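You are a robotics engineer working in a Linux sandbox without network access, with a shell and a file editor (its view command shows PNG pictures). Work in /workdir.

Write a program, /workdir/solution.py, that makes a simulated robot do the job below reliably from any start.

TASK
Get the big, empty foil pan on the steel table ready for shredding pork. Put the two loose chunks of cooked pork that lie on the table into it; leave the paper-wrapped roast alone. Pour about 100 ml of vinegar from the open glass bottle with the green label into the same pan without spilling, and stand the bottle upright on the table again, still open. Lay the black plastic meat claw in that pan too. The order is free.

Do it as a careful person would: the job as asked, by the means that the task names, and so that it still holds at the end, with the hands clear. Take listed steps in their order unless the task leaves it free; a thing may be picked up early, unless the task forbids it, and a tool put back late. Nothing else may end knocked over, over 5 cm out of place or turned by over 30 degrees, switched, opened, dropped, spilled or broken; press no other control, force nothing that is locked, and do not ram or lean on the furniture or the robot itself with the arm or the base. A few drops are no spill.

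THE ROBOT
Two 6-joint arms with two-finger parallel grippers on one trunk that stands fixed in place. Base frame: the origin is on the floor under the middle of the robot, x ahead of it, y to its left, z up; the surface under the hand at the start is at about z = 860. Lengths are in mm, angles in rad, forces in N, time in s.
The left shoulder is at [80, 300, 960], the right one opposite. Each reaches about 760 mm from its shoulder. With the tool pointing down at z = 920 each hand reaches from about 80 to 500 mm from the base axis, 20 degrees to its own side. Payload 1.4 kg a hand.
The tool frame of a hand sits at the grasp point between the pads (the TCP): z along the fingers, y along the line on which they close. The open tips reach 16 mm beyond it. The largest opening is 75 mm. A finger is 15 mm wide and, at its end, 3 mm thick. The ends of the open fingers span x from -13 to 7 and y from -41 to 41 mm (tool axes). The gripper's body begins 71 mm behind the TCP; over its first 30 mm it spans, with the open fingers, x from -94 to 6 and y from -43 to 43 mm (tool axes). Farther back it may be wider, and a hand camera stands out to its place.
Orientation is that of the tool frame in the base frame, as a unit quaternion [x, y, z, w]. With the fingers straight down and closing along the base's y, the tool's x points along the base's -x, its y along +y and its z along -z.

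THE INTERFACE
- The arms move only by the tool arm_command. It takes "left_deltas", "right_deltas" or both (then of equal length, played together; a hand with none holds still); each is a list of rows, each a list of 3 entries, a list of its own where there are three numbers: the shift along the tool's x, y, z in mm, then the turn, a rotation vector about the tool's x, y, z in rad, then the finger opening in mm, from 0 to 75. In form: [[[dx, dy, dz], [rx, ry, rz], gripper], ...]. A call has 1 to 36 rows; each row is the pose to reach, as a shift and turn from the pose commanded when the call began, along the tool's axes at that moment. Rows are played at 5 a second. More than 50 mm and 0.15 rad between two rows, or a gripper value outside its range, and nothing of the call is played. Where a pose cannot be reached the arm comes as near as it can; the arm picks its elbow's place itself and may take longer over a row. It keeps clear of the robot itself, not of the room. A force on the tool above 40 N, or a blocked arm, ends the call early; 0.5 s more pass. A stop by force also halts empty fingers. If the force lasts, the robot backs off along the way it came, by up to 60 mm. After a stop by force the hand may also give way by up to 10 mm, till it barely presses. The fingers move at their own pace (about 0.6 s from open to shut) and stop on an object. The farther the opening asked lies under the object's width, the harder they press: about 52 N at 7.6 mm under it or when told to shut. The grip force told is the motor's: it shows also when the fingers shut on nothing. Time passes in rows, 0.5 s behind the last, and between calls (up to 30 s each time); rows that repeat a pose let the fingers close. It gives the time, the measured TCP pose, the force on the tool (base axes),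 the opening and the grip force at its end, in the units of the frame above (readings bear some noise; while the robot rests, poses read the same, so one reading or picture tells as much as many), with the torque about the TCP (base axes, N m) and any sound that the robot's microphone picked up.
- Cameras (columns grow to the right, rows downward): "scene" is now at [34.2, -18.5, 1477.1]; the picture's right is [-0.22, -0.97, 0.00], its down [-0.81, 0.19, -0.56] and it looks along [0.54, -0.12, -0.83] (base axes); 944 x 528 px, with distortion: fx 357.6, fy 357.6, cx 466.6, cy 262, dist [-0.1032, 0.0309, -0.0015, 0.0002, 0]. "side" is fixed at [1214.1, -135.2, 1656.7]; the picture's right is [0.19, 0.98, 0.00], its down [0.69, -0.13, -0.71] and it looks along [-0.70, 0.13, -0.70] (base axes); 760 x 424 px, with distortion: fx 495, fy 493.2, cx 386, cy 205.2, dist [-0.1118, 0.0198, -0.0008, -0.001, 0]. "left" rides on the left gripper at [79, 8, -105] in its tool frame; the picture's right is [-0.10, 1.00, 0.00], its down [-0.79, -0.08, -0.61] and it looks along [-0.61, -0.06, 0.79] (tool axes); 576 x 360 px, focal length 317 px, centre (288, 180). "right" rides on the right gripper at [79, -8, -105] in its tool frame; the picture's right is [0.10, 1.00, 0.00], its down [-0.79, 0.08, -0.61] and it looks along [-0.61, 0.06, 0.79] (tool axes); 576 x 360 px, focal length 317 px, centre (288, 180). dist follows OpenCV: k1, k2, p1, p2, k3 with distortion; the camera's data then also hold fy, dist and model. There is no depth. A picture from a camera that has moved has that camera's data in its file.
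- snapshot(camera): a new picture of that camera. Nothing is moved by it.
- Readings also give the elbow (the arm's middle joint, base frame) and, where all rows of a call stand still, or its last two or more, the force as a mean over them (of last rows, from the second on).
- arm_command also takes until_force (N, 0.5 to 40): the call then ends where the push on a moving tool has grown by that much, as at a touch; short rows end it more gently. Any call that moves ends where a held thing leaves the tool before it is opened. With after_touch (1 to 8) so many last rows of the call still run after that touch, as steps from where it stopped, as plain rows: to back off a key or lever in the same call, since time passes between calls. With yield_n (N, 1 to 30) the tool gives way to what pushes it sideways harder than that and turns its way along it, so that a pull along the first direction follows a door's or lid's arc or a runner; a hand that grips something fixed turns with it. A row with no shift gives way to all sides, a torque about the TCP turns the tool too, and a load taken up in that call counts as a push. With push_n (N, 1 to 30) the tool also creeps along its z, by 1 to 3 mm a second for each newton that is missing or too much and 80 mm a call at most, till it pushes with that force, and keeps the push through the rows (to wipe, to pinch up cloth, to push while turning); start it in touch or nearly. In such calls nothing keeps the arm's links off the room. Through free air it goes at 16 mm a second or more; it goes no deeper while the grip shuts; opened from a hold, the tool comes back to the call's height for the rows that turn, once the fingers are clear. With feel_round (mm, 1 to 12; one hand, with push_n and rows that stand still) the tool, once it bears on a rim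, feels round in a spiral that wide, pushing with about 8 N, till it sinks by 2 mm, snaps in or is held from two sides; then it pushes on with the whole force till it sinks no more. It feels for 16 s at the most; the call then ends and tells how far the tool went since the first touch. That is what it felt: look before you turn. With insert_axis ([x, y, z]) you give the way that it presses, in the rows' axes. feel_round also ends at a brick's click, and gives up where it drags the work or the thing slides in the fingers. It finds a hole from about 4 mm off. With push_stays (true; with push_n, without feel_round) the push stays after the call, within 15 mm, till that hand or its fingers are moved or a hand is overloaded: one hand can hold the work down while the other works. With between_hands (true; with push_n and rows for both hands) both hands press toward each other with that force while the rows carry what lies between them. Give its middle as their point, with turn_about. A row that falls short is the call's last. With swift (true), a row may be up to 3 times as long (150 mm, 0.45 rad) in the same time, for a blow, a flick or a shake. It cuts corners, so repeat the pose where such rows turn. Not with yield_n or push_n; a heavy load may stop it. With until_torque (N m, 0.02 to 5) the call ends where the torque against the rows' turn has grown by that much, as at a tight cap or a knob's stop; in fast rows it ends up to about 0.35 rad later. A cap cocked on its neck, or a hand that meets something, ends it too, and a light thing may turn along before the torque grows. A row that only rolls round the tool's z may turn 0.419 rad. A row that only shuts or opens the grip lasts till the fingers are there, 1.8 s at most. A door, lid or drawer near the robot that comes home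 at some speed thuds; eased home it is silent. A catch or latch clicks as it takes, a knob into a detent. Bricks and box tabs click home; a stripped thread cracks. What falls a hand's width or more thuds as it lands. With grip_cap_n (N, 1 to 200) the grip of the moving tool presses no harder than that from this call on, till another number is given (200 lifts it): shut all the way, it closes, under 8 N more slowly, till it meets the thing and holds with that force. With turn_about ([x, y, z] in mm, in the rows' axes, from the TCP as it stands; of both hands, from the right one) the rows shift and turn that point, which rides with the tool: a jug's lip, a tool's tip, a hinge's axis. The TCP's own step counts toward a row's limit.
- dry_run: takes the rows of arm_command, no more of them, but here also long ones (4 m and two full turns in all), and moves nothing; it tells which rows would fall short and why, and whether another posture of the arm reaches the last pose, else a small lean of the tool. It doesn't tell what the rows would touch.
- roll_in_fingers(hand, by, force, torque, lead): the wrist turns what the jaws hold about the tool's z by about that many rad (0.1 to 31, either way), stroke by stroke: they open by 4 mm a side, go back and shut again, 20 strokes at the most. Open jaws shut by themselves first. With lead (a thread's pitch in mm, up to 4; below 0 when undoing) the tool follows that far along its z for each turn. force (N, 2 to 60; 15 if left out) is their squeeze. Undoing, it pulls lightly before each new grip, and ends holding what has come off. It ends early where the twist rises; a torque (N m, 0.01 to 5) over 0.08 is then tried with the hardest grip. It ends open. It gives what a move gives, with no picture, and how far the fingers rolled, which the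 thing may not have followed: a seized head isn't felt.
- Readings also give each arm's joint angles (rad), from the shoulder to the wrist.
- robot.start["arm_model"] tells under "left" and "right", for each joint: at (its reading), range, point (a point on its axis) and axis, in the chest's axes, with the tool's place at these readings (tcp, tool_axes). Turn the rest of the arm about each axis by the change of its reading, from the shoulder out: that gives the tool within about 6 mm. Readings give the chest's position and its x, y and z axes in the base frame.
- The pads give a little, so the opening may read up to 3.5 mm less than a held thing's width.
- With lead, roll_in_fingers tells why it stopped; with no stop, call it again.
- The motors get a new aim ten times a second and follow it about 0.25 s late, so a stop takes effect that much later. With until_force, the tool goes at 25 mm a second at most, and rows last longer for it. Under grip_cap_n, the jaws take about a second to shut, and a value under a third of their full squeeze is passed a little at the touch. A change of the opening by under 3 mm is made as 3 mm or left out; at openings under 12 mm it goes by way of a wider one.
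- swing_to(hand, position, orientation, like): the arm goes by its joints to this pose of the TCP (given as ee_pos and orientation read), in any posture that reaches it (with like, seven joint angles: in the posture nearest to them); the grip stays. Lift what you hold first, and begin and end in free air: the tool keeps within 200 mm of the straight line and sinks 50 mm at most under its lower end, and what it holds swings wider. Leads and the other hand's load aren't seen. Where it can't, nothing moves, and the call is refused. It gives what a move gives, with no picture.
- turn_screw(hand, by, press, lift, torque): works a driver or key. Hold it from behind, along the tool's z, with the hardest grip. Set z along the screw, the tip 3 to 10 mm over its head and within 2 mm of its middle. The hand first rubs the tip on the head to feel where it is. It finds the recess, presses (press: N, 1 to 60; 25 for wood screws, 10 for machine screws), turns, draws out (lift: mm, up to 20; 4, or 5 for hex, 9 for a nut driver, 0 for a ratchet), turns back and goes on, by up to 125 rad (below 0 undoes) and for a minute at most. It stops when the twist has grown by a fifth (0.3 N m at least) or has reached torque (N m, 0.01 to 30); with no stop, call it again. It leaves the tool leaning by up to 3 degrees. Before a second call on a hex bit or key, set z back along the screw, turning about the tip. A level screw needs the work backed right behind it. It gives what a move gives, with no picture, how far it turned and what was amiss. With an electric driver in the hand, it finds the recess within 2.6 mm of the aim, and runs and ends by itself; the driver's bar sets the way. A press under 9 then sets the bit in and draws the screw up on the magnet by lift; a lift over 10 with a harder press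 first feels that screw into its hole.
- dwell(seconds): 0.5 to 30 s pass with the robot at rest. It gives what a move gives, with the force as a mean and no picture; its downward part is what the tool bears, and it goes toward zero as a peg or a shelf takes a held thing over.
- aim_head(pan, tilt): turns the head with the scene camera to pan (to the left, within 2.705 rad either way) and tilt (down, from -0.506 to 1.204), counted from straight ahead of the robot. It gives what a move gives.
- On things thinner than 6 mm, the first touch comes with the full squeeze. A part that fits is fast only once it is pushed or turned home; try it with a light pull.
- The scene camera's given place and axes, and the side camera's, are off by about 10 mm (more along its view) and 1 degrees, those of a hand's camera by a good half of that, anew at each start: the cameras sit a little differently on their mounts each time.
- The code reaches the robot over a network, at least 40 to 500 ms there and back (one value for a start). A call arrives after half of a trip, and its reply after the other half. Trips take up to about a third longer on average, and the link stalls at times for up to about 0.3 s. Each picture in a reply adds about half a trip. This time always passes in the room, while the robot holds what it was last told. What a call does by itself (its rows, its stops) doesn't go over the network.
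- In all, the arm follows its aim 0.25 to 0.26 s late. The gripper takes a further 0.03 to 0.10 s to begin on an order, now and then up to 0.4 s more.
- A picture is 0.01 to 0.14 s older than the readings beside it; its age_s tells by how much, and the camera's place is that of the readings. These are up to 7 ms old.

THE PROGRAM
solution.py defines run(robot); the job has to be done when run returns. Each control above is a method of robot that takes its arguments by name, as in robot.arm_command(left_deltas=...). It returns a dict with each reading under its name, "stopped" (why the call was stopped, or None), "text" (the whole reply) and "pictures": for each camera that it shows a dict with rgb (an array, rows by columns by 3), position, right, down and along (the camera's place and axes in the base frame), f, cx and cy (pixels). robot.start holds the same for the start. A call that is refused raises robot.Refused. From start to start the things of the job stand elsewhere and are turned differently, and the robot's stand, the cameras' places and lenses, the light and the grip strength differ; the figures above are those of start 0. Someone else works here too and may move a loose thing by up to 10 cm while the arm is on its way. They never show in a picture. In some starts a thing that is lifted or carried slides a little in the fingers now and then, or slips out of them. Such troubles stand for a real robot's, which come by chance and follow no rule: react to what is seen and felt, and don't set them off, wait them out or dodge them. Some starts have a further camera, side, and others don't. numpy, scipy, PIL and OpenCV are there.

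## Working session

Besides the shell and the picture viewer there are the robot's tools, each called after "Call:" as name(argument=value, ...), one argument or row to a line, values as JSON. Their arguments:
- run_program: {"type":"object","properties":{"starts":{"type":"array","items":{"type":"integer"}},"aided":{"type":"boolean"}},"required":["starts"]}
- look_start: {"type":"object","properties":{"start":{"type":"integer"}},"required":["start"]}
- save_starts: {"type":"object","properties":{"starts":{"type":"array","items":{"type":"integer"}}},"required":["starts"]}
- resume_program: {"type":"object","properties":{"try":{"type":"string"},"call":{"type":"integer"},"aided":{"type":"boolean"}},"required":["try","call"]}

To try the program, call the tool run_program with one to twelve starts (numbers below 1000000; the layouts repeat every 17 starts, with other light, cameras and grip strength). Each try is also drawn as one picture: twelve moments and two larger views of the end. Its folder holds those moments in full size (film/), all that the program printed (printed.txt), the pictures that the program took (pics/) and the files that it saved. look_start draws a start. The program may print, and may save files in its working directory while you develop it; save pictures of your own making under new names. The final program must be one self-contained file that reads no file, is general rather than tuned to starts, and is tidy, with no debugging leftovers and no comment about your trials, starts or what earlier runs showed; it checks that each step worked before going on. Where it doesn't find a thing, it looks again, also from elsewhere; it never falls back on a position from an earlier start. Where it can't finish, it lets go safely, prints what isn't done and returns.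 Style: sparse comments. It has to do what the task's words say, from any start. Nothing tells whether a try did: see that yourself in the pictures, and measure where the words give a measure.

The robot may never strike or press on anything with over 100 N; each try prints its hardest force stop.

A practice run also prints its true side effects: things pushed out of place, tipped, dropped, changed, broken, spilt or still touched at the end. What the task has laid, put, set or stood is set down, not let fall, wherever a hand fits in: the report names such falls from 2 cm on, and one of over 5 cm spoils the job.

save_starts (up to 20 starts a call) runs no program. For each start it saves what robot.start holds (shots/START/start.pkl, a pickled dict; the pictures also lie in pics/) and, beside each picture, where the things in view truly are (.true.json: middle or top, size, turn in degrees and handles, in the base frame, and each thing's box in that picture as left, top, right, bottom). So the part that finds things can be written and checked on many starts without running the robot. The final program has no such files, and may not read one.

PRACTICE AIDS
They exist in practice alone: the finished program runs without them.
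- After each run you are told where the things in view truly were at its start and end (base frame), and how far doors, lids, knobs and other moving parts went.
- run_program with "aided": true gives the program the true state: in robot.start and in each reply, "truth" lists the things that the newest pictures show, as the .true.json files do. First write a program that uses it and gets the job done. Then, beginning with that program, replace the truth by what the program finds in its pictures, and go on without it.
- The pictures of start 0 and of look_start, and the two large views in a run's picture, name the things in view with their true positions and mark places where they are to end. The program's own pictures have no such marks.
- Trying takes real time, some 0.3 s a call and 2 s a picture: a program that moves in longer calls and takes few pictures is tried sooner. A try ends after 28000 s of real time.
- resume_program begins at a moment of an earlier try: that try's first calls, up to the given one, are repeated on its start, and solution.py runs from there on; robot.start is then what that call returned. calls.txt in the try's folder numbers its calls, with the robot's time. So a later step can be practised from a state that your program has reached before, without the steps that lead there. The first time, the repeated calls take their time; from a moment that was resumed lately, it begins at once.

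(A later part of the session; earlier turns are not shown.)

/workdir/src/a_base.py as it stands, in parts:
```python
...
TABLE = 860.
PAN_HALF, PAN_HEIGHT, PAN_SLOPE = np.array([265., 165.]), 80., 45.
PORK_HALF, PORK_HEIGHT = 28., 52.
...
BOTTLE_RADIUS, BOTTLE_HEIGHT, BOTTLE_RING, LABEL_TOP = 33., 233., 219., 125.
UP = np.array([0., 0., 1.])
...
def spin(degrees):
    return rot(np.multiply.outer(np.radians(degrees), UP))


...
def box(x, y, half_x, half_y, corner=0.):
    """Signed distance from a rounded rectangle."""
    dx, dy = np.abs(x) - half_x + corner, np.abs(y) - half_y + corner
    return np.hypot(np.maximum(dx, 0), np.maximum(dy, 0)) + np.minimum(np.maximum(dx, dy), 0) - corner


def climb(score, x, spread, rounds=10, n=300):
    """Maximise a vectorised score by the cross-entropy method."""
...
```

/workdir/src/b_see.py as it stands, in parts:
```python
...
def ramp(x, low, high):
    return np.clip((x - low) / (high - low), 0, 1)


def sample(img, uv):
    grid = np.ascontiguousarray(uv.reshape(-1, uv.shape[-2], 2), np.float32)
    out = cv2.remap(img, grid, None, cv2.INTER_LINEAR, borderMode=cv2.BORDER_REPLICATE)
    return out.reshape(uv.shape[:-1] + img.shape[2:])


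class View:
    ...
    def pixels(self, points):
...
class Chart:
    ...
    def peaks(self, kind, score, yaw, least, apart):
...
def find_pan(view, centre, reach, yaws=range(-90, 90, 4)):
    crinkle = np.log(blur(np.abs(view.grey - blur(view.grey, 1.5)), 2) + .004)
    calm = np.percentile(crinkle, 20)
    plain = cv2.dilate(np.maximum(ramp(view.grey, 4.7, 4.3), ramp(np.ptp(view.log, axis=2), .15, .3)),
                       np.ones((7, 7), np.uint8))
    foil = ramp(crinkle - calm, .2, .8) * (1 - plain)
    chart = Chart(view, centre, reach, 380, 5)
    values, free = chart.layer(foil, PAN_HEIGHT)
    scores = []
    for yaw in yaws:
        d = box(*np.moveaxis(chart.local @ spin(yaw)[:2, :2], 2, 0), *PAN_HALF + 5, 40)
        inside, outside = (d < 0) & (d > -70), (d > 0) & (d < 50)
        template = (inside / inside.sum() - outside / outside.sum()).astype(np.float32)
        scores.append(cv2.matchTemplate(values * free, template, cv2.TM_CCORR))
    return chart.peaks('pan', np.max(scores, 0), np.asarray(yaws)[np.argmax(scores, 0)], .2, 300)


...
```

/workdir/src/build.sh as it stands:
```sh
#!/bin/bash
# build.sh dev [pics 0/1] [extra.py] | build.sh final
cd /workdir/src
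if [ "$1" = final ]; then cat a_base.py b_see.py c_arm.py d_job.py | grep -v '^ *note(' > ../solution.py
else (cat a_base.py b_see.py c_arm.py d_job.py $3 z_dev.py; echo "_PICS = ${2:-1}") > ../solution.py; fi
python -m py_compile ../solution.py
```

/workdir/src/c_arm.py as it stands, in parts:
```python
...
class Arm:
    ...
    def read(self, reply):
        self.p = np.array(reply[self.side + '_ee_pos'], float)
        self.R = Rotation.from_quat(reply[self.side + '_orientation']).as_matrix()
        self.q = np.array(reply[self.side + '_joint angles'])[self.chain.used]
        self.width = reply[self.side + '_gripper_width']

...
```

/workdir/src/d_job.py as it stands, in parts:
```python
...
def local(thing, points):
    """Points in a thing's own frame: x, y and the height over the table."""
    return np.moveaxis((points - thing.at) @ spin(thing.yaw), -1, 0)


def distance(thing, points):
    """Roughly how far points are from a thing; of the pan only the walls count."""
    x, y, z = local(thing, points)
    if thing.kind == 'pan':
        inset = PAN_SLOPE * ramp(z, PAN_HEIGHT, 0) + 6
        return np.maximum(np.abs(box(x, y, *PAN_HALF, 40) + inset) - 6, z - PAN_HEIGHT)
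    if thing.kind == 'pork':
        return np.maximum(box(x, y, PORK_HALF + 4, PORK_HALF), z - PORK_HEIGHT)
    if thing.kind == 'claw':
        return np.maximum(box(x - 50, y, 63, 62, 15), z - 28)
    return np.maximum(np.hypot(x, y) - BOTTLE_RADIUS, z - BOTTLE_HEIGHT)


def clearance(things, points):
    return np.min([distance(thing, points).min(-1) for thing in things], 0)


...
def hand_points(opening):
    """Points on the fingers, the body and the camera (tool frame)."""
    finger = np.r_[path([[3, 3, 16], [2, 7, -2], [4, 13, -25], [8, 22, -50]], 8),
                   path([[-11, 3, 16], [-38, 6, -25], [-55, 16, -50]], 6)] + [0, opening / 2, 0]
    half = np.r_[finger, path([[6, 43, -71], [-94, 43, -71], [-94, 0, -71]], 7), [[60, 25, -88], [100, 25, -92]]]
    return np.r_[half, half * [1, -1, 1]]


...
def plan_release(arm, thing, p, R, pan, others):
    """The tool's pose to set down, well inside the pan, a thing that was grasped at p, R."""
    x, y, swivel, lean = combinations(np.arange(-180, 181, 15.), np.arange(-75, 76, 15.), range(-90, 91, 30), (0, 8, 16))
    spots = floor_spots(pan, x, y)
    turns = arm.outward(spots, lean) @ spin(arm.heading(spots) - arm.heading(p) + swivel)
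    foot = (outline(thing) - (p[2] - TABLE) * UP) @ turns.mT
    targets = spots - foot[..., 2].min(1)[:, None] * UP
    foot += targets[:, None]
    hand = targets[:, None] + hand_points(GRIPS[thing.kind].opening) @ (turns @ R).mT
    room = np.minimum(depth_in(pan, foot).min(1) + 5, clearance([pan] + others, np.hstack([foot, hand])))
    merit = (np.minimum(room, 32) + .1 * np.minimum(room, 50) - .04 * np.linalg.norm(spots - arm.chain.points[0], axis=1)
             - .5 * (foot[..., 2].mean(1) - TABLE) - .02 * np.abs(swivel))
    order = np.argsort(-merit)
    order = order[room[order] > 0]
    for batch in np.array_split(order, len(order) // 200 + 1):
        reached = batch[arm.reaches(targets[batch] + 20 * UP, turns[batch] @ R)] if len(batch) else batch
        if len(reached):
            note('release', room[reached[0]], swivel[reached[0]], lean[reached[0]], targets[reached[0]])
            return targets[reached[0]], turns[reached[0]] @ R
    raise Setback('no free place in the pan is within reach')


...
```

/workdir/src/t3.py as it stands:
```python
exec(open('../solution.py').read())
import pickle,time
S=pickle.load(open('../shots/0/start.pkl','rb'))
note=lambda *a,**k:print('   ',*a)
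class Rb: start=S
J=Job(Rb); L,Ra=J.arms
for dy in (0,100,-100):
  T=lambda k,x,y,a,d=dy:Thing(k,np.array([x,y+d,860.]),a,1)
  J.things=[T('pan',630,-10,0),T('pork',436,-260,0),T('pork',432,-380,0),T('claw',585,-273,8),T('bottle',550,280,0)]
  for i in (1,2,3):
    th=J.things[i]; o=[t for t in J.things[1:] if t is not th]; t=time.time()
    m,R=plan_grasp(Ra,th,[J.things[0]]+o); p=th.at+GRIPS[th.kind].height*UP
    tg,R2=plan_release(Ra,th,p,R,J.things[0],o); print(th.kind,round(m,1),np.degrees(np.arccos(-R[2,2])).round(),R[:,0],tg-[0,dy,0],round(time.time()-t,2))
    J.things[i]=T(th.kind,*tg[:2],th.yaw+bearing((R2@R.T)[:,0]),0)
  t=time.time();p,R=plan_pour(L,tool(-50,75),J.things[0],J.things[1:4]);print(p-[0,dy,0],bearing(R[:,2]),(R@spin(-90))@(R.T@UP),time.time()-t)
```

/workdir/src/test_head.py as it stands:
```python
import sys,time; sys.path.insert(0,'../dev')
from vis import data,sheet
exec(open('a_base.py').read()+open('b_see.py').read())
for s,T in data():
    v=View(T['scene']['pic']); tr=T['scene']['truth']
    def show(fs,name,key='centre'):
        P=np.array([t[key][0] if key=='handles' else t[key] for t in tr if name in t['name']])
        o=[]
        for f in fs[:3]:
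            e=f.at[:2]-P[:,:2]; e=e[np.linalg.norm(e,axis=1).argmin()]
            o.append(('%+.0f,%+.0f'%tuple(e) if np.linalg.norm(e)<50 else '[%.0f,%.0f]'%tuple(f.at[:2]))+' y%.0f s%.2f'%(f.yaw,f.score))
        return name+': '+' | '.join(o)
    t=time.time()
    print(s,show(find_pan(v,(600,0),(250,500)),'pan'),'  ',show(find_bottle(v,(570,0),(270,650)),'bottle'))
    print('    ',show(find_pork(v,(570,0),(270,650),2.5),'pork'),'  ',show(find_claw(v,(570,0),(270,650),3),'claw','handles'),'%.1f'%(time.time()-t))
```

View /tmp/a.png

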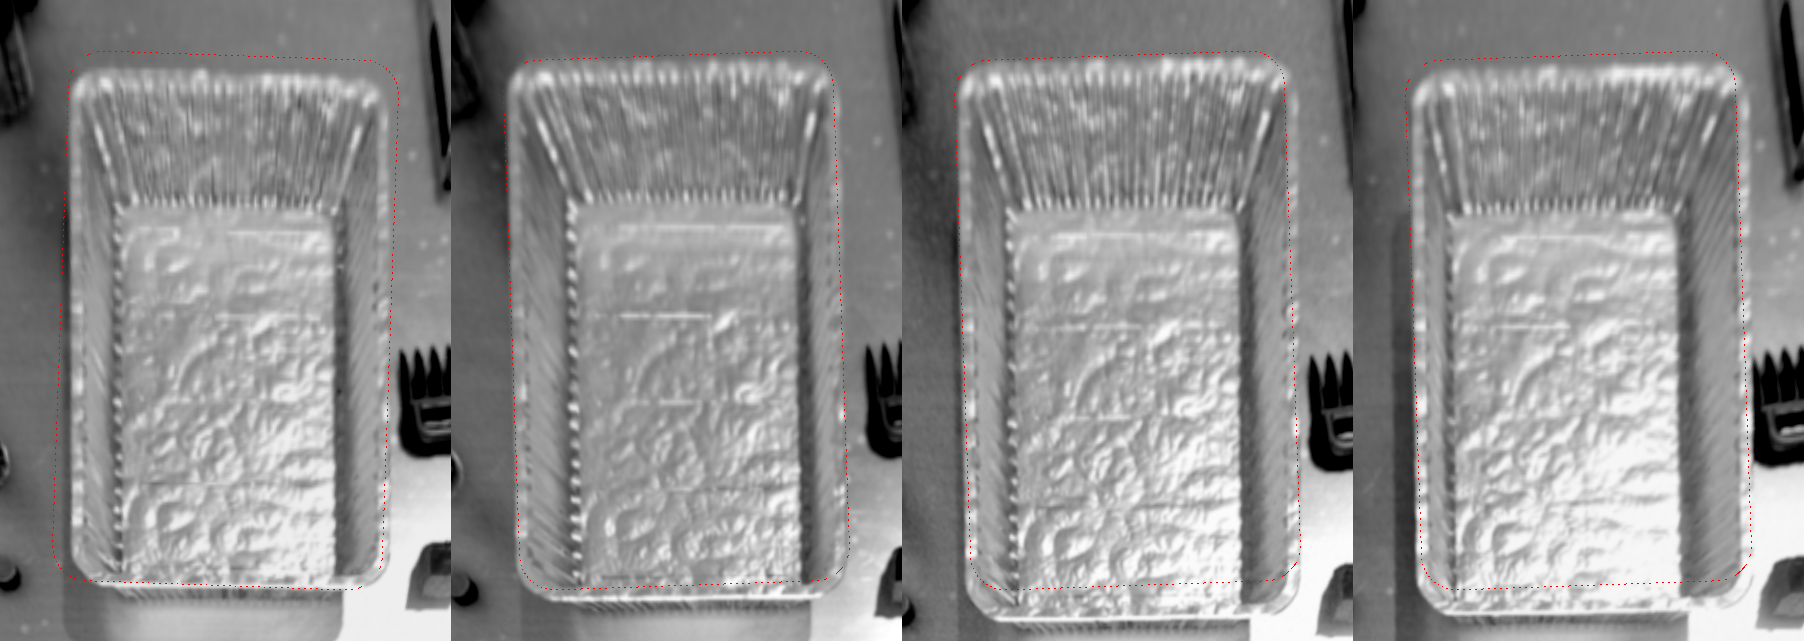

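```bash
cd /workdir/src; python - <<'E'
s=open('b_see.py').read()
s=s.replace('''    return chart.peaks('pan', np.max(scores, 0), np.asarray(yaws)[np.argmax(scores, 0)], .2, 300)
''','''    found = chart.peaks('pan', np.max(scores, 0), np.asarray(yaws)[np.argmax(scores, 0)], .3, 300)
    return [fit_rim(view, pan) for pan in found[:1]]


def fit_rim(view, pan):
    """Refine the pan's place on its bright rim, whose apparent size may be a little off."""
    t = np.linspace(-.8, .8, 25)
    edge = np.r_[np.c_[t, 0 * t + 1], np.c_[t, 0 * t - 1], np.c_[0 * t + 1, t], np.c_[0 * t - 1, t]]
    normal = np.trunc(edge)

    def score(X):
        def grey(out):
            flat = edge * PAN_HALF * (1 + X[:, None, 3:]) + out * normal
            points = np.pad(flat, ((0, 0), (0, 0), (0, 1))) @ spin(pan.yaw + X[:, 2]).mT
            return sample(view.grey, view.pixels(points + pan.at + PAN_HEIGHT * UP + X[:, None, :3] * [1, 1, 0]))
        rim = (grey(-3) + grey(-7)) / 2
        ridge = sum(np.clip(rim - grey(out), -.15, .25).mean(1) for out in (5, 12, -18))
        return ridge - 10 * np.sum(X[:, 3:] ** 2, 1)

    X = climb(score, np.zeros(5), [12, 10, 2, .025, .025], 12)[0]
    return pan._replace(at=pan.at + X[:3] * [1, 1, 0], yaw=pan.yaw + X[2])
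''')
open('b_see.py','w').write(s)
s=open('d_job.py').read()
s=s.replace("range(-90, 91, 30), (0, 8, 16))","range(-90, 91, 30), (0, 7, 14, 21))")
s=s.replace('''    merit = (np.minimum(room, 32) + .1 * np.minimum(room, 50) - .04 * np.linalg.norm(spots - arm.chain.points[0], axis=1)
             - .5 * (foot[..., 2].mean(1) - TABLE) - .02 * np.abs(swivel))''','''    far = np.linalg.norm(spots - arm.chain.points[0], axis=1)
    merit = np.minimum(room, 26) - .15 * far - .5 * (foot[..., 2].mean(1) - TABLE) - .02 * np.abs(swivel)''')
s=s.replace("np.arange(-180, 181, 15.), np.arange(-75, 76, 15.)","np.arange(-180, 181, 14.), np.arange(-77, 78, 14.)")
open('d_job.py','w').write(s)
E
python test_head.py | grep -v '^ '; ./build.sh dev; python t3.py
```

```text
0 pan: +2,+20 y0 s0.71    bottle: +5,+5 y0 s0.70
2 pan: -8,+7 y1 s0.73    bottle: -7,+2 y0 s0.71
3 pan: +3,-5 y-0 s0.63    bottle: +8,+2 y0 s0.77
5 pan: -5,+20 y0 s0.69    bottle: -10,+16 y0 s0.77
7 pan: -8,+2 y0 s0.62    bottle: -10,-1 y0 s0.71
8 pan: +38,+5 y2 s0.58    bottle: +2,+11 y0 s0.75
9 pan: +12,+16 y-1 s0.72    bottle: +17,+13 y0 s0.78
10 pan: -12,-4 y1 s0.62    bottle: -13,-4 y0 s0.74
12 pan: +3,-3 y1 s0.52    bottle: -10,+0 y0 s0.73 | [381,120] y0 s0.56
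14 pan: -34,+10 y1 s0.74    bottle: -31,+5 y0 s0.72
16 pan: +1,-4 y1 s0.67    bottle: -10,-7 y0 s0.68
29 pan: -14,+7 y1 s0.67    bottle: -19,-9 y0 s0.69 | [378,120] y0 s0.51
    release 33.42900648772027 -90 7 [492.   -45.   893.82]
pork 12.3 12.0 [-0.98  0.   -0.21] [492.   -45.   893.82] 0.15
    release 19.1605146054885 60 7 [478.    39.   894.45]
pork 12.2 12.0 [-0.98 -0.   -0.2 ] [478.    39.   894.45] 0.13
    release 16.559621863017973 -30 7 [590.   -31.   880.39]
claw 10.7 12.0 [-0.14  0.99 -0.02] [590.   -31.   880.39] 0.11
    pour at 78.26341846546794 [570.  30. 860.] [437.05   6.56 860.  ] -80
[437.05   6.56 860.  ] -80.0 [0.91 0.41 0.07] 0.2353343963623047
    release 21.540036634710304 -90 7 [478.    41.   894.56]
pork 12.0 12.0 [-0.98  0.01 -0.19] [478.   -59.   894.56] 0.14
    release 14.068257361454144 -30 21 [548.    41.   902.88]
pork 12.3 12.0 [-0.98  0.   -0.21] [548.   -59.   902.88] 0.23Traceback (most recent call last):
  File "/workdir/src/t3.py", line 13, in <module>
    tg,R2=plan_release(Ra,th,p,R,J.things[0],o); print(th.kind,round(m,1),np.degrees(np.arccos(-R[2,2])).round(),R[:,0],tg-[0,dy,0],round(time.time()-t,2))
          ~~~~~~~~~~~~^^^^^^^^^^^^^^^^^^^^^^^^^
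  File "<string>", line 553, in plan_release
Setback: no free place in the pan is within reach
```

```bash
cd /workdir/src; python - <<'E'
s=open('b_see.py').read()
s=s.replace("climb(score, np.zeros(5), [12, 10, 2, .025, .025], 12)[0]","climb(score, np.zeros(5), [15, 10, 2, .04, .025], 12, 1200)[0]").replace("ridge - 10 * np.sum","ridge - 6 * np.sum")
open('b_see.py','w').write(s)
s=open('d_job.py').read()
i=s.index('def distance('); j=s.index('def clearance')
s=s[:i]+'''def distance(thing, points):
    """Roughly how far points are from a thing, or from the pan's walls. Heights are surer, so they count double."""
    x, y, z = local(thing, points)
    if thing.kind == 'pan':
        aside, top = np.abs(box(x, y, *PAN_HALF, 40) + PAN_SLOPE * ramp(z, PAN_HEIGHT, 0) + 5) - 5, PAN_HEIGHT
    elif thing.kind == 'pork':
        aside, top = box(x, y, PORK_HALF + 4, PORK_HALF), PORK_HEIGHT
    elif thing.kind == 'claw':
        aside, top = box(x - 50, y, 63, 62, 15), 28
    else:
        aside, top = np.hypot(x, y) - BOTTLE_RADIUS, BOTTLE_HEIGHT
    return np.maximum(aside, 2 * (z - top))


'''+s[j:]
s=s.replace("[[60, 25, -88], [100, 25, -92]]","[[98, 25, -92]]")
s=s.replace('''    merit = np.minimum(room, 26) - .15 * far - .5 * (foot[..., 2].mean(1) - TABLE) - .02 * np.abs(swivel)''','''    far -= 2 * x * np.sign(local(pan, arm.chain.points[0])[0]) * (thing.kind == 'pork')
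    merit = np.minimum(room, 26) - .08 * far - .5 * (foot[..., 2].mean(1) - TABLE) - .02 * np.abs(swivel)''')
open('d_job.py','w').write(s)
E
python test_head.py | grep -v '^ ' | cut -c1-30 | paste - - - -; ./build.sh dev; python t3.py
```

```text
0 pan: +2,+20 y0 s0.71    bott	2 pan: -8,+7 y1 s0.73    bottl	3 pan: +3,-6 y0 s0.63    bottl	5 pan: -5,+19 y0 s0.69    bott
7 pan: -8,+5 y0 s0.62    bottl	8 pan: +20,+6 y1 s0.58    bott	9 pan: +12,+16 y-1 s0.72    bo	10 pan: -12,-4 y1 s0.62    bot
12 pan: +3,-3 y1 s0.52    bott	14 pan: -35,+12 y1 s0.74    bo	16 pan: +1,-4 y1 s0.67    bott	29 pan: -14,+7 y1 s0.67    bot
    release 25.487696146014684 60 0 [478. -45. 890.]
pork 12.3 12.0 [-0.98  0.   -0.21] [478. -45. 890.] 0.11
    release 23.448666956711946 30 14 [478.    39.   899.72]
pork 12.2 12.0 [-0.98 -0.   -0.2 ] [478.    39.   899.72] 0.11
    release 24.601995009321875 -30 7 [590.   -31.   880.39]
claw 10.7 12.0 [-0.14  0.99 -0.02] [590.   -31.   880.39] 0.09
    pour at 78.26341846546794 [570.  30. 860.] [437.05   6.56 860.  ] -80
[437.05   6.56 860.  ] -80.0 [0.91 0.41 0.07] 0.206099271774292
    release 23.492661384035728 -30 7 [478.    41.   894.92]
pork 12.0 12.0 [-0.98  0.01 -0.19] [478.   -59.   894.92] 0.11
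    release 17.825484846030136 60 21 [464.   125.   903.27]
pork 12.3 12.0 [-0.98  0.   -0.21] [464.    25.   903.27] 0.11
    release 12.734560296382611 30 21 [562.    55.   888.36]
claw 10.5 12.0 [-0.14  0.99  0.02] [562.   -45.   888.36] 0.16
    pour at 97.29522763782191 [710.  90. 860.] [583.14  43.83 860.  ] -70
[583.14 -56.17 860.  ] -70.0 [0.82 0.57 0.07] 0.21035385131835938
    release 25.7818663047168 -30 0 [ 478. -145.  890.]
pork 12.2 12.0 [-0.98 -0.   -0.21] [478. -45. 890.] 0.11
    release 22.621177763140544 30 0 [478. -61. 890.]
pork 11.9 12.0 [-0.98 -0.01 -0.19] [478.  39. 890.] 0.11
    release 26.15928351987523 -30 0 [ 590. -131.  876.]
claw 10.9 12.0 [-0.13  0.99 -0.06] [590. -31. 876.] 0.09
    pour at 77.0568079008624 [ 570. -110.  860.] [ 435. -110.  860.] -90
[435. -10. 860.] -90.0 [0.97 0.25 0.07] 0.20826315879821777
```

```bash
cd /workdir/src; wc -l *; cat build.sh; cat a_base.py; cat c_arm.py
```

```text
   75 a_base.py
  233 b_see.py
    6 build.sh
  156 c_arm.py
  316 d_job.py
   14 t1.py
   15 t2.py
   15 t3.py
   30 test_hand.py
   15 test_head.py
   39 z_dev.py
  914 total
#!/bin/bash
# build.sh dev [pics 0/1] [extra.py] | build.sh final
cd /workdir/src
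if [ "$1" = final ]; then cat a_base.py b_see.py c_arm.py d_job.py | grep -v '^ *note(' > ../solution.py
else (cat a_base.py b_see.py c_arm.py d_job.py $3 z_dev.py; echo "_PICS = ${2:-1}") > ../solution.py; fi
python -m py_compile ../solution.py
"""Put the pork chunks and the meat claw into the foil pan, and pour 100 ml of vinegar into it."""
from collections import namedtuple

import cv2
import numpy as np
from scipy.spatial.transform import Rotation

TABLE = 860.
PAN_HALF, PAN_HEIGHT, PAN_SLOPE = np.array([265., 165.]), 80., 45.
PORK_HALF, PORK_HEIGHT = 28., 52.
CLAW_BAR = 12.
BOTTLE_RADIUS, BOTTLE_HEIGHT, BOTTLE_RING, LABEL_TOP = 33., 233., 219., 125.
UP = np.array([0., 0., 1.])

Thing = namedtuple('Thing', 'kind at yaw score')


def unit(v):
    return np.asarray(v, float) / np.linalg.norm(v)


def rot(v):
    return Rotation.from_rotvec(np.asarray(v, float)).as_matrix()


def rotvec(R):
    return Rotation.from_matrix(R).as_rotvec()


def spin(degrees):
    return rot(np.multiply.outer(np.radians(degrees), UP))


def bearing(v):
    return np.degrees(np.arctan2(v[..., 1], v[..., 0]))


def wrap(angle, period=360.):
    return (angle + period / 2) % period - period / 2


def tool(heading, lean, roll=0.):
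    """Fingers leaning from straight down toward a heading, then rolled about themselves (degrees)."""
    return spin(heading) @ rot(np.multiply.outer(np.radians(lean), [0, -1, 0])) @ np.diag([-1., 1, -1]) @ spin(roll)


def combinations(*choices):
    return [k.ravel() for k in np.meshgrid(*choices)]


def path(corners, n):
    c = np.array(corners, float)
    d = np.r_[0, np.cumsum(np.linalg.norm(np.diff(c, axis=0), axis=1))]
    return np.stack([np.interp(np.linspace(0, d[-1], n), d, k) for k in c.T], -1)


def box(x, y, half_x, half_y, corner=0.):
    """Signed distance from a rounded rectangle."""
    dx, dy = np.abs(x) - half_x + corner, np.abs(y) - half_y + corner
    return np.hypot(np.maximum(dx, 0), np.maximum(dy, 0)) + np.minimum(np.maximum(dx, dy), 0) - corner


def climb(score, x, spread, rounds=10, n=300):
    """Maximise a vectorised score by the cross-entropy method."""
    rng = np.random.default_rng(0)
    best = x = np.array(x, float)
    spread = np.array(spread, float)
    for _ in range(rounds):
        X = x + spread * rng.standard_normal((n, len(x)))
        X[0] = best
        s = score(X)
        elite = X[np.argsort(-s)[:n // 10]]
        best, x, spread = elite[0], elite.mean(0), .3 * spread + .7 * elite.std(0)
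    return best, s.max()


# ---------------------------------------------------------------- moving

STIFFNESS = np.array([80., 80, 80, 10, 10, 10])  # N m / rad, from the shoulder out


class Setback(Exception):
    """A step did not go as planned."""


class Chain:
    """The kinematics of one arm in the base frame."""

    def __init__(self, start, side):
        model = start['arm_model'][side]
        self.used = [i for i, axis in enumerate(model['axis']) if np.linalg.norm(axis) > .5]
        origin, chest = np.array(start['chest position']), np.array(start['chest axes']).T
        self.rest = np.array(model['at'])[self.used]
        self.range = np.array(model['range'])[self.used]
        self.points = np.array(model['point'])[self.used] @ chest.T + origin
        self.axes = np.array([unit(model['axis'][i]) for i in self.used]) @ chest.T
        self.tcp = chest @ model['tcp'] + origin
        self.tool = Rotation.from_matrix(chest @ np.array(model['tool_axes']).T).as_matrix()

    def pose(self, q):
        """The TCP, its axes and its Jacobian, for each row of joint angles."""
        R, t, points, axes = np.tile(np.eye(3), (len(q), 1, 1)), np.zeros((len(q), 3)), [], []
        for axis, point, angle in zip(self.axes, self.points, (q - self.rest).T):
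            points.append(R @ point + t)
            axes.append(R @ axis)
            R = R @ rot(np.outer(angle, axis))
            t = points[-1] - R @ point
        p = R @ self.tcp + t
        return p, R @ self.tool, np.dstack([np.cross(axes, p - points), axes]).transpose(1, 2, 0)

    def solve(self, p, R, margin=0.):
        """Joint angles for rows of poses, and which of the poses they reach."""
        q, scale = np.tile(self.rest, (len(p), 1)), np.array([300, 300, 300, 1, 1, 1.])
        for _ in range(25):
            at, axes, J = self.pose(q)
            error, J = np.c_[p - at, rotvec(R @ axes.mT)] / scale, J / scale[:, None]
            if np.abs(error).max() < 3e-5:
                break
            step = (J.mT @ np.linalg.solve(J @ J.mT + 1e-4 * np.eye(6), error[..., None]))[..., 0]
            step /= np.maximum(1, 2 * np.abs(step).max(1, keepdims=True))
            q = np.clip(q + step, *(self.range + [margin, -margin]).T)
        return q, np.abs(error).max(1) < 1e-3


class Arm:
    """Moves a soft arm: the sag under a load is fed forward, and what is left over is trimmed out."""

    def __init__(self, robot, side):
        self.robot, self.side, self.sign = robot, side, 1 if side == 'left' else -1
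        self.chain = Chain(robot.start, side)
        self.read(robot.start)
        self.goal = self.sent = self.p, self.R
        self.trim, self.mount = np.zeros(6), np.zeros(3)
        self.load, self.opening = 0., 75.

    def read(self, reply):
        self.p = np.array(reply[self.side + '_ee_pos'], float)
        self.R = Rotation.from_quat(reply[self.side + '_orientation']).as_matrix()
        self.q = np.array(reply[self.side + '_joint angles'])[self.chain.used]
        self.width = reply[self.side + '_gripper_width']

    def heading(self, p):
        return bearing(p - self.chain.points[0])

    def reaches(self, p, R):
        return self.chain.solve(p, R, .04)[1]

    def outward(self, p, degrees):
        """Turns that lean the fingers away from the shoulder."""
        return rot(-np.radians(degrees)[:, None] * spin(self.heading(p))[..., 1])

    def leaning(self, p, R):
        """The pose with the least further lean outward that the arm reaches."""
        axes = self.outward(p, np.arange(0, 44, 4)) @ R
        reached = self.reaches(np.tile(p, (len(axes), 1)), axes)
        if not reached.any():
            raise Setback('out of reach')
        return p, axes[reached.argmax()]

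    def softness(self):
        """The sag of the TCP in mm per kg."""
        return 9.81e-3 * np.sum(self.chain.pose(self.q[None])[2][0, 2] ** 2 / STIFFNESS)

    def aim(self, p, R, load):
        """What to command so that the loaded tool comes to these poses."""
        q = self.chain.solve(p, R)[0]
        at, axes, J = self.chain.pose(q)
        raised, tipped, _ = self.chain.pose(q + 9.81e-3 * load[:, None] * J[:, 2] / STIFFNESS)
        return list(zip(p + raised - at + self.trim[:3], rot(self.trim[3:]) @ tipped @ axes.mT @ R))

    def send(self, poses, **options):
        rows, (p0, R0) = [], self.sent
        for p, R in poses:
            turn = rotvec(R0.T @ R)
            n = int(max(np.linalg.norm(p - p0) / 48, np.linalg.norm(turn) / .145)) + 1
            rows += [(p0 + (p - p0) * k / n, R0 @ rot(turn * k / n)) for k in range(1, n + 1)]
            p0, R0 = p, R
        for part in np.array_split(np.arange(len(rows)), (len(rows) + 35) // 36):
            p0, R0 = self.sent
            deltas = [[(R0.T @ (rows[i][0] - p0)).tolist(), rotvec(R0.T @ rows[i][1]).tolist(), self.opening]
                      for i in part]
            reply = self.robot.arm_command(**{self.side + '_deltas': deltas}, **options)
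            self.read(reply)
            self.sent = rows[part[-1]]
            if reply['stopped']:
                self.goal = self.sent = self.p, self.R
                self.trim[:] = 0
                raise Setback(reply['stopped'])

    def route(self, *stops, pace=1., rest=0):
        """Go through stops of (position, axes) or (position, axes, load in kg), easing into each."""
        poses = []
        for p, R, *load in stops:
            (p0, R0), load = self.goal, load[0] if load else self.load
            turn = rotvec(R0.T @ R)
            n = int(max(np.linalg.norm(p - p0) / 30, np.linalg.norm(turn) / .1, abs(load - self.load) / .25) / pace) + 1
            k = (1 - np.cos(np.pi * np.arange(1, n + 1) / n)) / 2
            poses += self.aim(p0 + np.outer(k, p - p0), R0 @ rot(np.outer(k, turn)), self.load + k * (load - self.load))
            self.goal, self.load = (p, R), load
        self.send(poses + poses[-1:] * rest)

    def settle(self, tolerance=2., axes=(1, 1, 1), tries=3):
        for _ in range(tries):
            error = np.r_[(self.goal[0] - self.p) * axes, rotvec(self.goal[1] @ self.R.T)]
            if np.linalg.norm(error[:3]) < tolerance and np.linalg.norm(error[3:]) < tolerance / 100:
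                return
            self.trim += np.clip(error, *np.outer([-1, 1], [15, 15, 15, .1, .1, .1]))
            self.route(self.goal)

    def fingers(self, opening, force=200.):
        self.opening = float(opening)
        self.send([self.sent] * 5, grip_cap_n=force)

    def look(self):
        view = View(self.robot.snapshot(camera=self.side)['pictures'][self.side])
        view.pos += self.R @ self.mount
        view.hide_fingers(self.p, self.R, self.width)
        return view

    def park(self):
        """Up, then back beside the trunk, out of the head's view."""
        home = np.array([200., self.sign * 500, TABLE + 160]), tool(self.sign * 55, 15)
        p, R = self.goal
        self.trim[:], self.load = 0, 0.
        self.route(self.leaning(np.r_[p[:2], max(p[2], TABLE + 135)], R), home)

    def calibrate(self):
        first = View(self.robot.start['pictures'][self.side])
        view = self.look()
        self.mount = camera_shift(view, (view.grey + first.grey) / 2, self.p, self.R)
```

```bash
cd /workdir/src; cat d_job.py; cat z_dev.py
```

```text
# ---------------------------------------------------------------- planning

def local(thing, points):
    """Points in a thing's own frame: x, y and the height over the table."""
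    return np.moveaxis((points - thing.at) @ spin(thing.yaw), -1, 0)


def distance(thing, points):
    """Roughly how far points are from a thing, or from the pan's walls. Heights are surer, so they count double."""
    x, y, z = local(thing, points)
    if thing.kind == 'pan':
        aside, top = np.abs(box(x, y, *PAN_HALF, 40) + PAN_SLOPE * ramp(z, PAN_HEIGHT, 0) + 5) - 5, PAN_HEIGHT
    elif thing.kind == 'pork':
        aside, top = box(x, y, PORK_HALF + 4, PORK_HALF), PORK_HEIGHT
    elif thing.kind == 'claw':
        aside, top = box(x - 50, y, 63, 62, 15), 28
    else:
        aside, top = np.hypot(x, y) - BOTTLE_RADIUS, BOTTLE_HEIGHT
    return np.maximum(aside, 2 * (z - top))


def clearance(things, points):
    return np.min([distance(thing, points).min(-1) for thing in things], 0)


def depth_in(pan, points):
    """How far points lie inside the pan's floor, seen from above."""
    return -box(*local(pan, points)[:2], *PAN_HALF - PAN_SLOPE)


def hand_points(opening):
    """Points on the fingers, the body and the camera (tool frame)."""
    finger = np.r_[path([[3, 3, 16], [2, 7, -2], [4, 13, -25], [8, 22, -50]], 8),
                   path([[-11, 3, 16], [-38, 6, -25], [-55, 16, -50]], 6)] + [0, opening / 2, 0]
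    half = np.r_[finger, path([[6, 43, -71], [-94, 43, -71], [-94, 0, -71]], 7), [[98, 25, -92]]]
    return np.r_[half, half * [1, -1, 1]]


def outline(thing):
    """Points round a thing's foot, from its grasp point."""
    back, front, half = (-32, 32, 30) if thing.kind == 'pork' else (-13, 113, 62)
    corners = [[back, half, 0], [front, half, 0], [front, -half, 0], [back, -half, 0], [back, half, 0]]
    return path(corners, 25) @ spin(thing.yaw).T


Grip = namedtuple('Grip', 'height look opening force least most')
GRIPS = {'pork': Grip(30., 52., 75., 5., 35., 70.), 'claw': Grip(16., 45., 44., 20., 12., 30.)}
CARRY = 110.


def floor_spots(pan, x, y):
    return pan.at + np.c_[x, y, 0 * x] @ spin(pan.yaw).T


def plan_grasp(arm, thing, others):
    """The best way to take a thing from above, as (merit, tool axes); the merit is -inf out of reach."""
    grip, pork = GRIPS[thing.kind], thing.kind == 'pork'
    side, lean, cant = combinations((0, 90, 180, 270) if pork else (90, 270), (12, 18, 25, 32),
                                    (0, -12, 12, -22, 22) if pork else (0,))
    p, heading = np.tile(thing.at + grip.height * UP, (len(side), 1)), arm.heading(thing.at)
    roll = wrap(heading - thing.yaw - side)
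    R = tool(heading, lean, roll) @ rot(np.outer(np.radians(cant), [1, 0, 0]))
    hand = hand_points(grip.opening)
    room = clearance(others, p[:, None] + np.r_[hand, hand - [0, 0, 25]] @ R.mT)
    merit = np.minimum(room, 16) - .3 * lean - .4 * np.abs(cant) - 14 * pork * (side % 180 > 0) - .02 * np.abs(roll)
    merit[~(arm.reaches(p, R) & arm.reaches(p - grip.look * R[..., 2], R))] = -np.inf
    return merit.max(), R[merit.argmax()]


def plan_release(arm, thing, p, R, pan, others):
    """The tool's pose to set down, well inside the pan, a thing that was grasped at p, R."""
    x, y, swivel, lean = combinations(np.arange(-180, 181, 14.), np.arange(-77, 78, 14.), range(-90, 91, 30), (0, 7, 14, 21))
    spots = floor_spots(pan, x, y)
    turns = arm.outward(spots, lean) @ spin(arm.heading(spots) - arm.heading(p) + swivel)
    foot = (outline(thing) - (p[2] - TABLE) * UP) @ turns.mT
    targets = spots - foot[..., 2].min(1)[:, None] * UP
    foot += targets[:, None]
    hand = targets[:, None] + hand_points(GRIPS[thing.kind].opening) @ (turns @ R).mT
    room = np.minimum(depth_in(pan, foot).min(1) + 5, clearance([pan] + others, np.hstack([foot, hand])))
    far = np.linalg.norm(spots - arm.chain.points[0], axis=1)
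    far -= 2 * x * np.sign(local(pan, arm.chain.points[0])[0]) * (thing.kind == 'pork')
    merit = np.minimum(room, 26) - .08 * far - .5 * (foot[..., 2].mean(1) - TABLE) - .02 * np.abs(swivel)
    order = np.argsort(-merit)
    order = order[room[order] > 0]
    for batch in np.array_split(order, len(order) // 200 + 1):
        reached = batch[arm.reaches(targets[batch] + 20 * UP, turns[batch] @ R)] if len(batch) else batch
        if len(reached):
            note('release', room[reached[0]], swivel[reached[0]], lean[reached[0]], targets[reached[0]])
            return targets[reached[0]], turns[reached[0]] @ R
    raise Setback('no free place in the pan is within reach')


def plan_pour(arm, R, pan, others):
    """Where over the pan to hold the bottle, and the tool's axes with the bottle upright."""
    x, y, heading = combinations(np.arange(-180, 181, 20.), np.arange(-80, 81, 20.), -arm.sign * np.arange(30, 121, 10))
    spots = floor_spots(pan, x, y)
    p = spots - 135 * spin(heading + arm.sign * 90)[..., 0]
    axes = spin(heading - bearing(R[:, 2])) @ R
    askew = np.abs(heading - arm.heading(p - 165 * axes[..., 2]))
    merit = np.minimum(np.minimum(depth_in(pan, spots), depth_in(pan, p) + 50), 75) - np.abs(askew - 57)
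    if others:
        merit += .5 * np.minimum(clearance(others, spots[:, None]), 45)
    merit[~(arm.reaches(p + 280 * UP, axes) & arm.reaches(p + 175 * UP, axes @ spin(-arm.sign * 105)))] = -np.inf
    if merit.max() < 20:
        raise Setback('the pan is out of reach for pouring')
    note('pour at', merit.max(), spots[merit.argmax()], p[merit.argmax()], heading[merit.argmax()])
    return p[merit.argmax()], axes[merit.argmax()]


# ---------------------------------------------------------------- the job

DOSE = 100.  # g, which is as many ml
BOTTLE_GRIP, BOTTLE_LEAN = 95., 75.
WORK_CENTRE, WORK_REACH = (570, 0), (250, 600)


class Job:
    def __init__(self, robot):
        self.robot = robot
        self.arms = [Arm(robot, side) for side in ('left', 'right')]
        self.things = []
        self.poured = 0.

    def prepare(self):
        for arm in self.arms:
            arm.park()
            arm.calibrate()

    def all(self, kind):
        return [thing for thing in self.things if thing.kind == kind]

    def head_view(self, pan=0., tilt=.85):
        self.robot.aim_head(pan=pan, tilt=tilt)
        return View(self.robot.snapshot(camera='scene')['pictures']['scene'])

    def survey(self):
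        view = self.head_view()
        self.things = (find_pan(view, WORK_CENTRE, WORK_REACH)[:1] + find_pork(view, WORK_CENTRE, WORK_REACH, 2.5)[:2]
                       + find_claw(view, WORK_CENTRE, WORK_REACH, 3)[:1] + find_bottle(view, WORK_CENTRE, WORK_REACH)[:1])
        note('survey', self.things)

    def locate_pan(self):
        old = self.all('pan')[0]
        found = find_pan(self.head_view(), old.at[:2], 130, old.yaw + np.arange(-24, 25, 3))
        note('pan', found)
        if found and np.linalg.norm(found[0].at - old.at) > 20:
            return found[0]
        return old

    def loose(self):
        pan = self.all('pan')[0]
        return [thing for thing in self.all('pork') + self.all('claw') if depth_in(pan, thing.at) < -20]

    def arm_for(self, thing):
        return min(self.arms, key=lambda arm: np.linalg.norm(thing.at - arm.chain.points[0]))

    def spot(self, arm, thing, reach):
        """Find a thing again in the hand's picture."""
        view = arm.look()
        if thing.kind == 'pork':
            found = find_pork(view, thing.at[:2], reach + 15, 1.25)
        else:
            found = find_claw(view, thing.at[:2], reach + 15, 1.25, thing.yaw + np.arange(-16, 17, 2))
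        note('spot', thing, found, arm=arm)
        if not found or np.linalg.norm(found[0].at - thing.at) > reach:
            raise Setback(f'the {thing.kind} is not where it was')
        turned = wrap(found[0].yaw - thing.yaw, 90 if thing.kind == 'pork' else 360)
        return found[0]._replace(yaw=thing.yaw + turned)

    def pick(self, arm, thing, R):
        grip = GRIPS[thing.kind]
        arm.opening = grip.opening
        sight = unit(UP * 1.5 - R[:, 2] + .5 * R[:, 0])
        for height, reach in ((CARRY, 55), (grip.look, 22), (grip.look, 8)):
            back = sight / sight[2] * height if height == CARRY else -R[:, 2] / -R[2, 2] * height
            arm.route(arm.leaning(thing.at + grip.height * UP + back, R))
            arm.settle(4 if height == CARRY else 2)
            seen = self.spot(arm, thing, reach)
            R, thing = spin(np.clip(seen.yaw - thing.yaw, -12, 12)) @ R, seen
        p = thing.at + grip.height * UP
        arm.route((p + 18 * R[:, 2] / R[2, 2], R), pace=.6)
        arm.settle(2)
        arm.route((p, R), pace=.4)
        arm.settle(2.5, tries=1)
        note('down', arm=arm)
        arm.fingers(0, grip.force)
        note('shut', arm=arm, look=True)
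        if not grip.least < arm.width < grip.most:
            raise Setback(f'the fingers missed the {thing.kind}')
        return thing

    def put_in_pan(self, arm, thing, R):
        grip = GRIPS[thing.kind]
        others = [other for other in self.things if other is not thing and other.kind != 'pan']
        thing = self.pick(arm, thing, R)
        p, R = arm.p, arm.goal[1]
        arm.route((*arm.leaning(p + CARRY * UP, R), .12), pace=.6)
        note('lifted', arm=arm, look=True)
        target, R = plan_release(arm, thing, p, R, self.locate_pan(), others)
        arm.route(arm.leaning(target + CARRY * UP, R), pace=.7)
        arm.route((target + 20 * UP, R), pace=.6)
        arm.settle(3)
        arm.route((target + 2 * UP, R, .06), pace=.3)
        note('placed', arm=arm, look=True)
        arm.fingers(min(75, arm.width + 18), grip.force)
        note('open', arm=arm, look=True)
        arm.route((*arm.leaning(target + 50 * R[:, 2] / R[2, 2], R), 0), pace=.5)

    def fill_pan(self):
        for _ in range(8):
            self.survey()
            plans = []
            for thing in self.loose():
                arm = self.arm_for(thing)
                plan = plan_grasp(arm, thing, [other for other in self.things if other is not thing])
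                if np.isfinite(plan[0]):
                    plans.append((plan[0] + 20 * (thing.kind == 'pork'), arm, thing, plan[1]))
            note('plans', [(round(plan[0], 1), plan[2].kind) for plan in plans])
            if not plans:
                return
            _, arm, thing, R = max(plans, key=lambda plan: plan[0])
            try:
                self.put_in_pan(arm, thing, R)
            except Setback as why:
                print('Trying again:', why)
                arm.fingers(GRIPS[thing.kind].opening)
            arm.park()

    def take_bottle(self, arm, bottle):
        """Grasp the bottle from the outer side, which keeps its lever on the soft wrist short."""
        heading = arm.heading(bottle.at) - arm.sign * 50
        ahead = spin(heading)[:, 0]
        foot, twist = bottle.at, np.eye(3)
        arm.opening = 75.
        arm.route((foot + 180 * UP - 190 * ahead, tool(heading, 45)))
        for back, rise, lean, reach in ((160, 50, 60, 40), (110, 15, 70, 20), (62, 0, BOTTLE_LEAN, 0), (62, 0, BOTTLE_LEAN, 0)):
            arm.route((foot + twist @ ((BOTTLE_GRIP + rise) * UP - back * ahead), twist @ tool(heading, lean)))
            arm.settle(3 if rise else 1.5)
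            seen, axis, fit = fit_bottle(arm.look(), foot, reach)
            note('bottle', seen, axis, fit, arm=arm)
            if fit < .5 or np.linalg.norm((seen - foot)[:2]) > reach + 25:
                raise Setback('the bottle is not where it was')
            foot, twist = seen, rot(ahead * (np.cross(UP, axis) @ ahead))
        p, R = foot + twist @ (BOTTLE_GRIP * UP + 6 * ahead), twist @ tool(heading, BOTTLE_LEAN)
        arm.route((p - 30 * ahead, R), pace=.5)
        arm.settle(1.5, tries=2)
        arm.route((p, R), pace=.4)
        arm.settle(1.5, tries=1)
        note('at bottle', arm=arm, look=True)
        arm.fingers(0)
        note('bottle shut', arm=arm, look=True)
        if not 55 < arm.width < 71:
            raise Setback('the fingers missed the bottle')

    def weigh(self, arm):
        """The load in kg. Coming to rest once from above and once from below cancels the joints' friction."""
        (p, R), load, heights = arm.goal, arm.load, []
        for extra in (.5, -.5):
            arm.route((p, R, load + extra), (p, R, load), pace=.7, rest=2)
            heights.append(arm.p[2])
            note('weigh', extra, arm=arm)
        return load + (p[2] - np.mean(heights)) / arm.softness()

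    def pour(self, arm, p, R):
        upright = p + 220 * UP, R
        arm.route(upright, pace=.5)
        arm.load = self.weigh(arm)
        full = self.weigh(arm)
        note('full', full, arm=arm, look=True)
        roll = 76.
        for _ in range(16):
            left = arm.load - self.poured / 1000
            load = arm.load
            arm.route((p + 180 * UP, R @ spin(-arm.sign * (roll - 8)), left))
            arm.route((p + 175 * UP, R @ spin(-arm.sign * roll)), pace=.3, rest=12)
            note('tilted', roll, arm=arm, head=True)
            arm.route((*upright, load))
            self.poured = 1000 * (full - self.weigh(arm))
            note('sip', roll, self.poured, arm=arm, look=True)
            if self.poured > DOSE - 5:
                return
            roll += np.clip((DOSE - self.poured) / 30, .3, 3)

    def add_vinegar(self):
        bottle = self.all('bottle')[0]
        arm = self.arm_for(bottle)
        self.take_bottle(arm, bottle)
        stand, R = arm.p, arm.R
        trim = arm.trim.copy()
        arm.trim[:] = 0
        arm.route((stand, R, .62), (stand + 135 * UP, R), pace=.5)
        note('bottle lifted', arm=arm, look=True)
        self.pour(arm, *plan_pour(arm, R, self.locate_pan(), self.all('pork') + self.all('claw')))
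        arm.route((stand + 135 * UP, R, arm.load - self.poured / 1000), pace=.5)
        arm.route((stand + 25 * UP, R), pace=.5)
        arm.settle(3)
        note('above stand', arm=arm, look=True)
        arm.route((stand, R), pace=.2)
        arm.route((stand, R, 0), pace=.4)
        arm.settle(2, axes=(1, 1, 0))
        note('stood', arm=arm, look=True)
        arm.fingers(75)
        note('let go', arm=arm, look=True)
        back = unit(R[:, 2] * [1, 1, 0])
        arm.route((stand - 70 * back, R), pace=.4)
        arm.route((stand - 170 * back + 70 * UP, tool(bearing(back), 50)))
        arm.park()


def run(robot):
    job = Job(robot)
    job.prepare()
    job.fill_pan()
    job.add_vinegar()
    job.survey()


import pickle as _pk
np.set_printoptions(precision=2, suppress=True, linewidth=200)
_LOG = []
_R = [None]
class _Spy:
    def __init__(s, r): s.r = r; s.start = r.start; s.Refused = r.Refused; s.last = r.start; s.n = 0; s.truth = r.start.get('truth')
    def __getattr__(s, k):
        def f(**a):
            out = getattr(s.r, k)(**a); s.n += 1
            if k == 'snapshot':
                s.truth = out.get('truth', s.truth)
                _LOG.append(dict(tag='pic', cam=a['camera'], n=s.n, truth=out.get('truth'), pic={q: v for q, v in out['pictures'][a['camera']].items() if q != 'rgb'}))
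            else:
                s.last = out
                if out['stopped']: print('STOPPED', s.n, out['text'][:400])
            return out
        return f
def _fmt(x):
    if isinstance(x, Thing): return '%s(%.0f,%.0f y%.0f s%.2f)' % (x.kind, x.at[0], x.at[1], x.yaw, x.score)
    if isinstance(x, (list, tuple)): return '[' + ' '.join(_fmt(k) for k in x) + ']'
    if isinstance(x, (float, np.floating)): return '%.3f' % x
    return str(x)
def note(tag, *a, arm=None, look=False, head=False):
    r = _R[0]
    if look and _PICS: r.snapshot(camera=arm.side)
    if head and _PICS: r.snapshot(camera='scene')
    s = '#%d t%.0f %s %s' % (r.n, r.last['time'], tag, ' '.join(_fmt(x) for x in a))
    d = dict(tag=tag, a=[tuple(x) if isinstance(x, Thing) else x for x in a if not isinstance(x, list)], n=r.n, last={k: v for k, v in r.last.items() if k not in ('pictures', 'arm_model')})
    if arm:
        s += ' | p%s e%s r%s w%.1f load%.3f' % (arm.p.round(1), (arm.p - arm.goal[0]).round(1), np.degrees(rotvec(arm.R @ arm.goal[1].T)).round(1), arm.width, arm.load)
        d.update(p=arm.p, R=arm.R, q=arm.q, goal=arm.goal, sent=arm.sent, mount=arm.mount, load=arm.load, soft=arm.softness(), side=arm.side, width=arm.width)
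    print(s); _LOG.append(d)
_run = run
def run(robot):
    _R[0] = _Spy(robot)
    try: _run(_R[0])
    finally: _pk.dump(_LOG, open('log.pkl', 'wb'))
```

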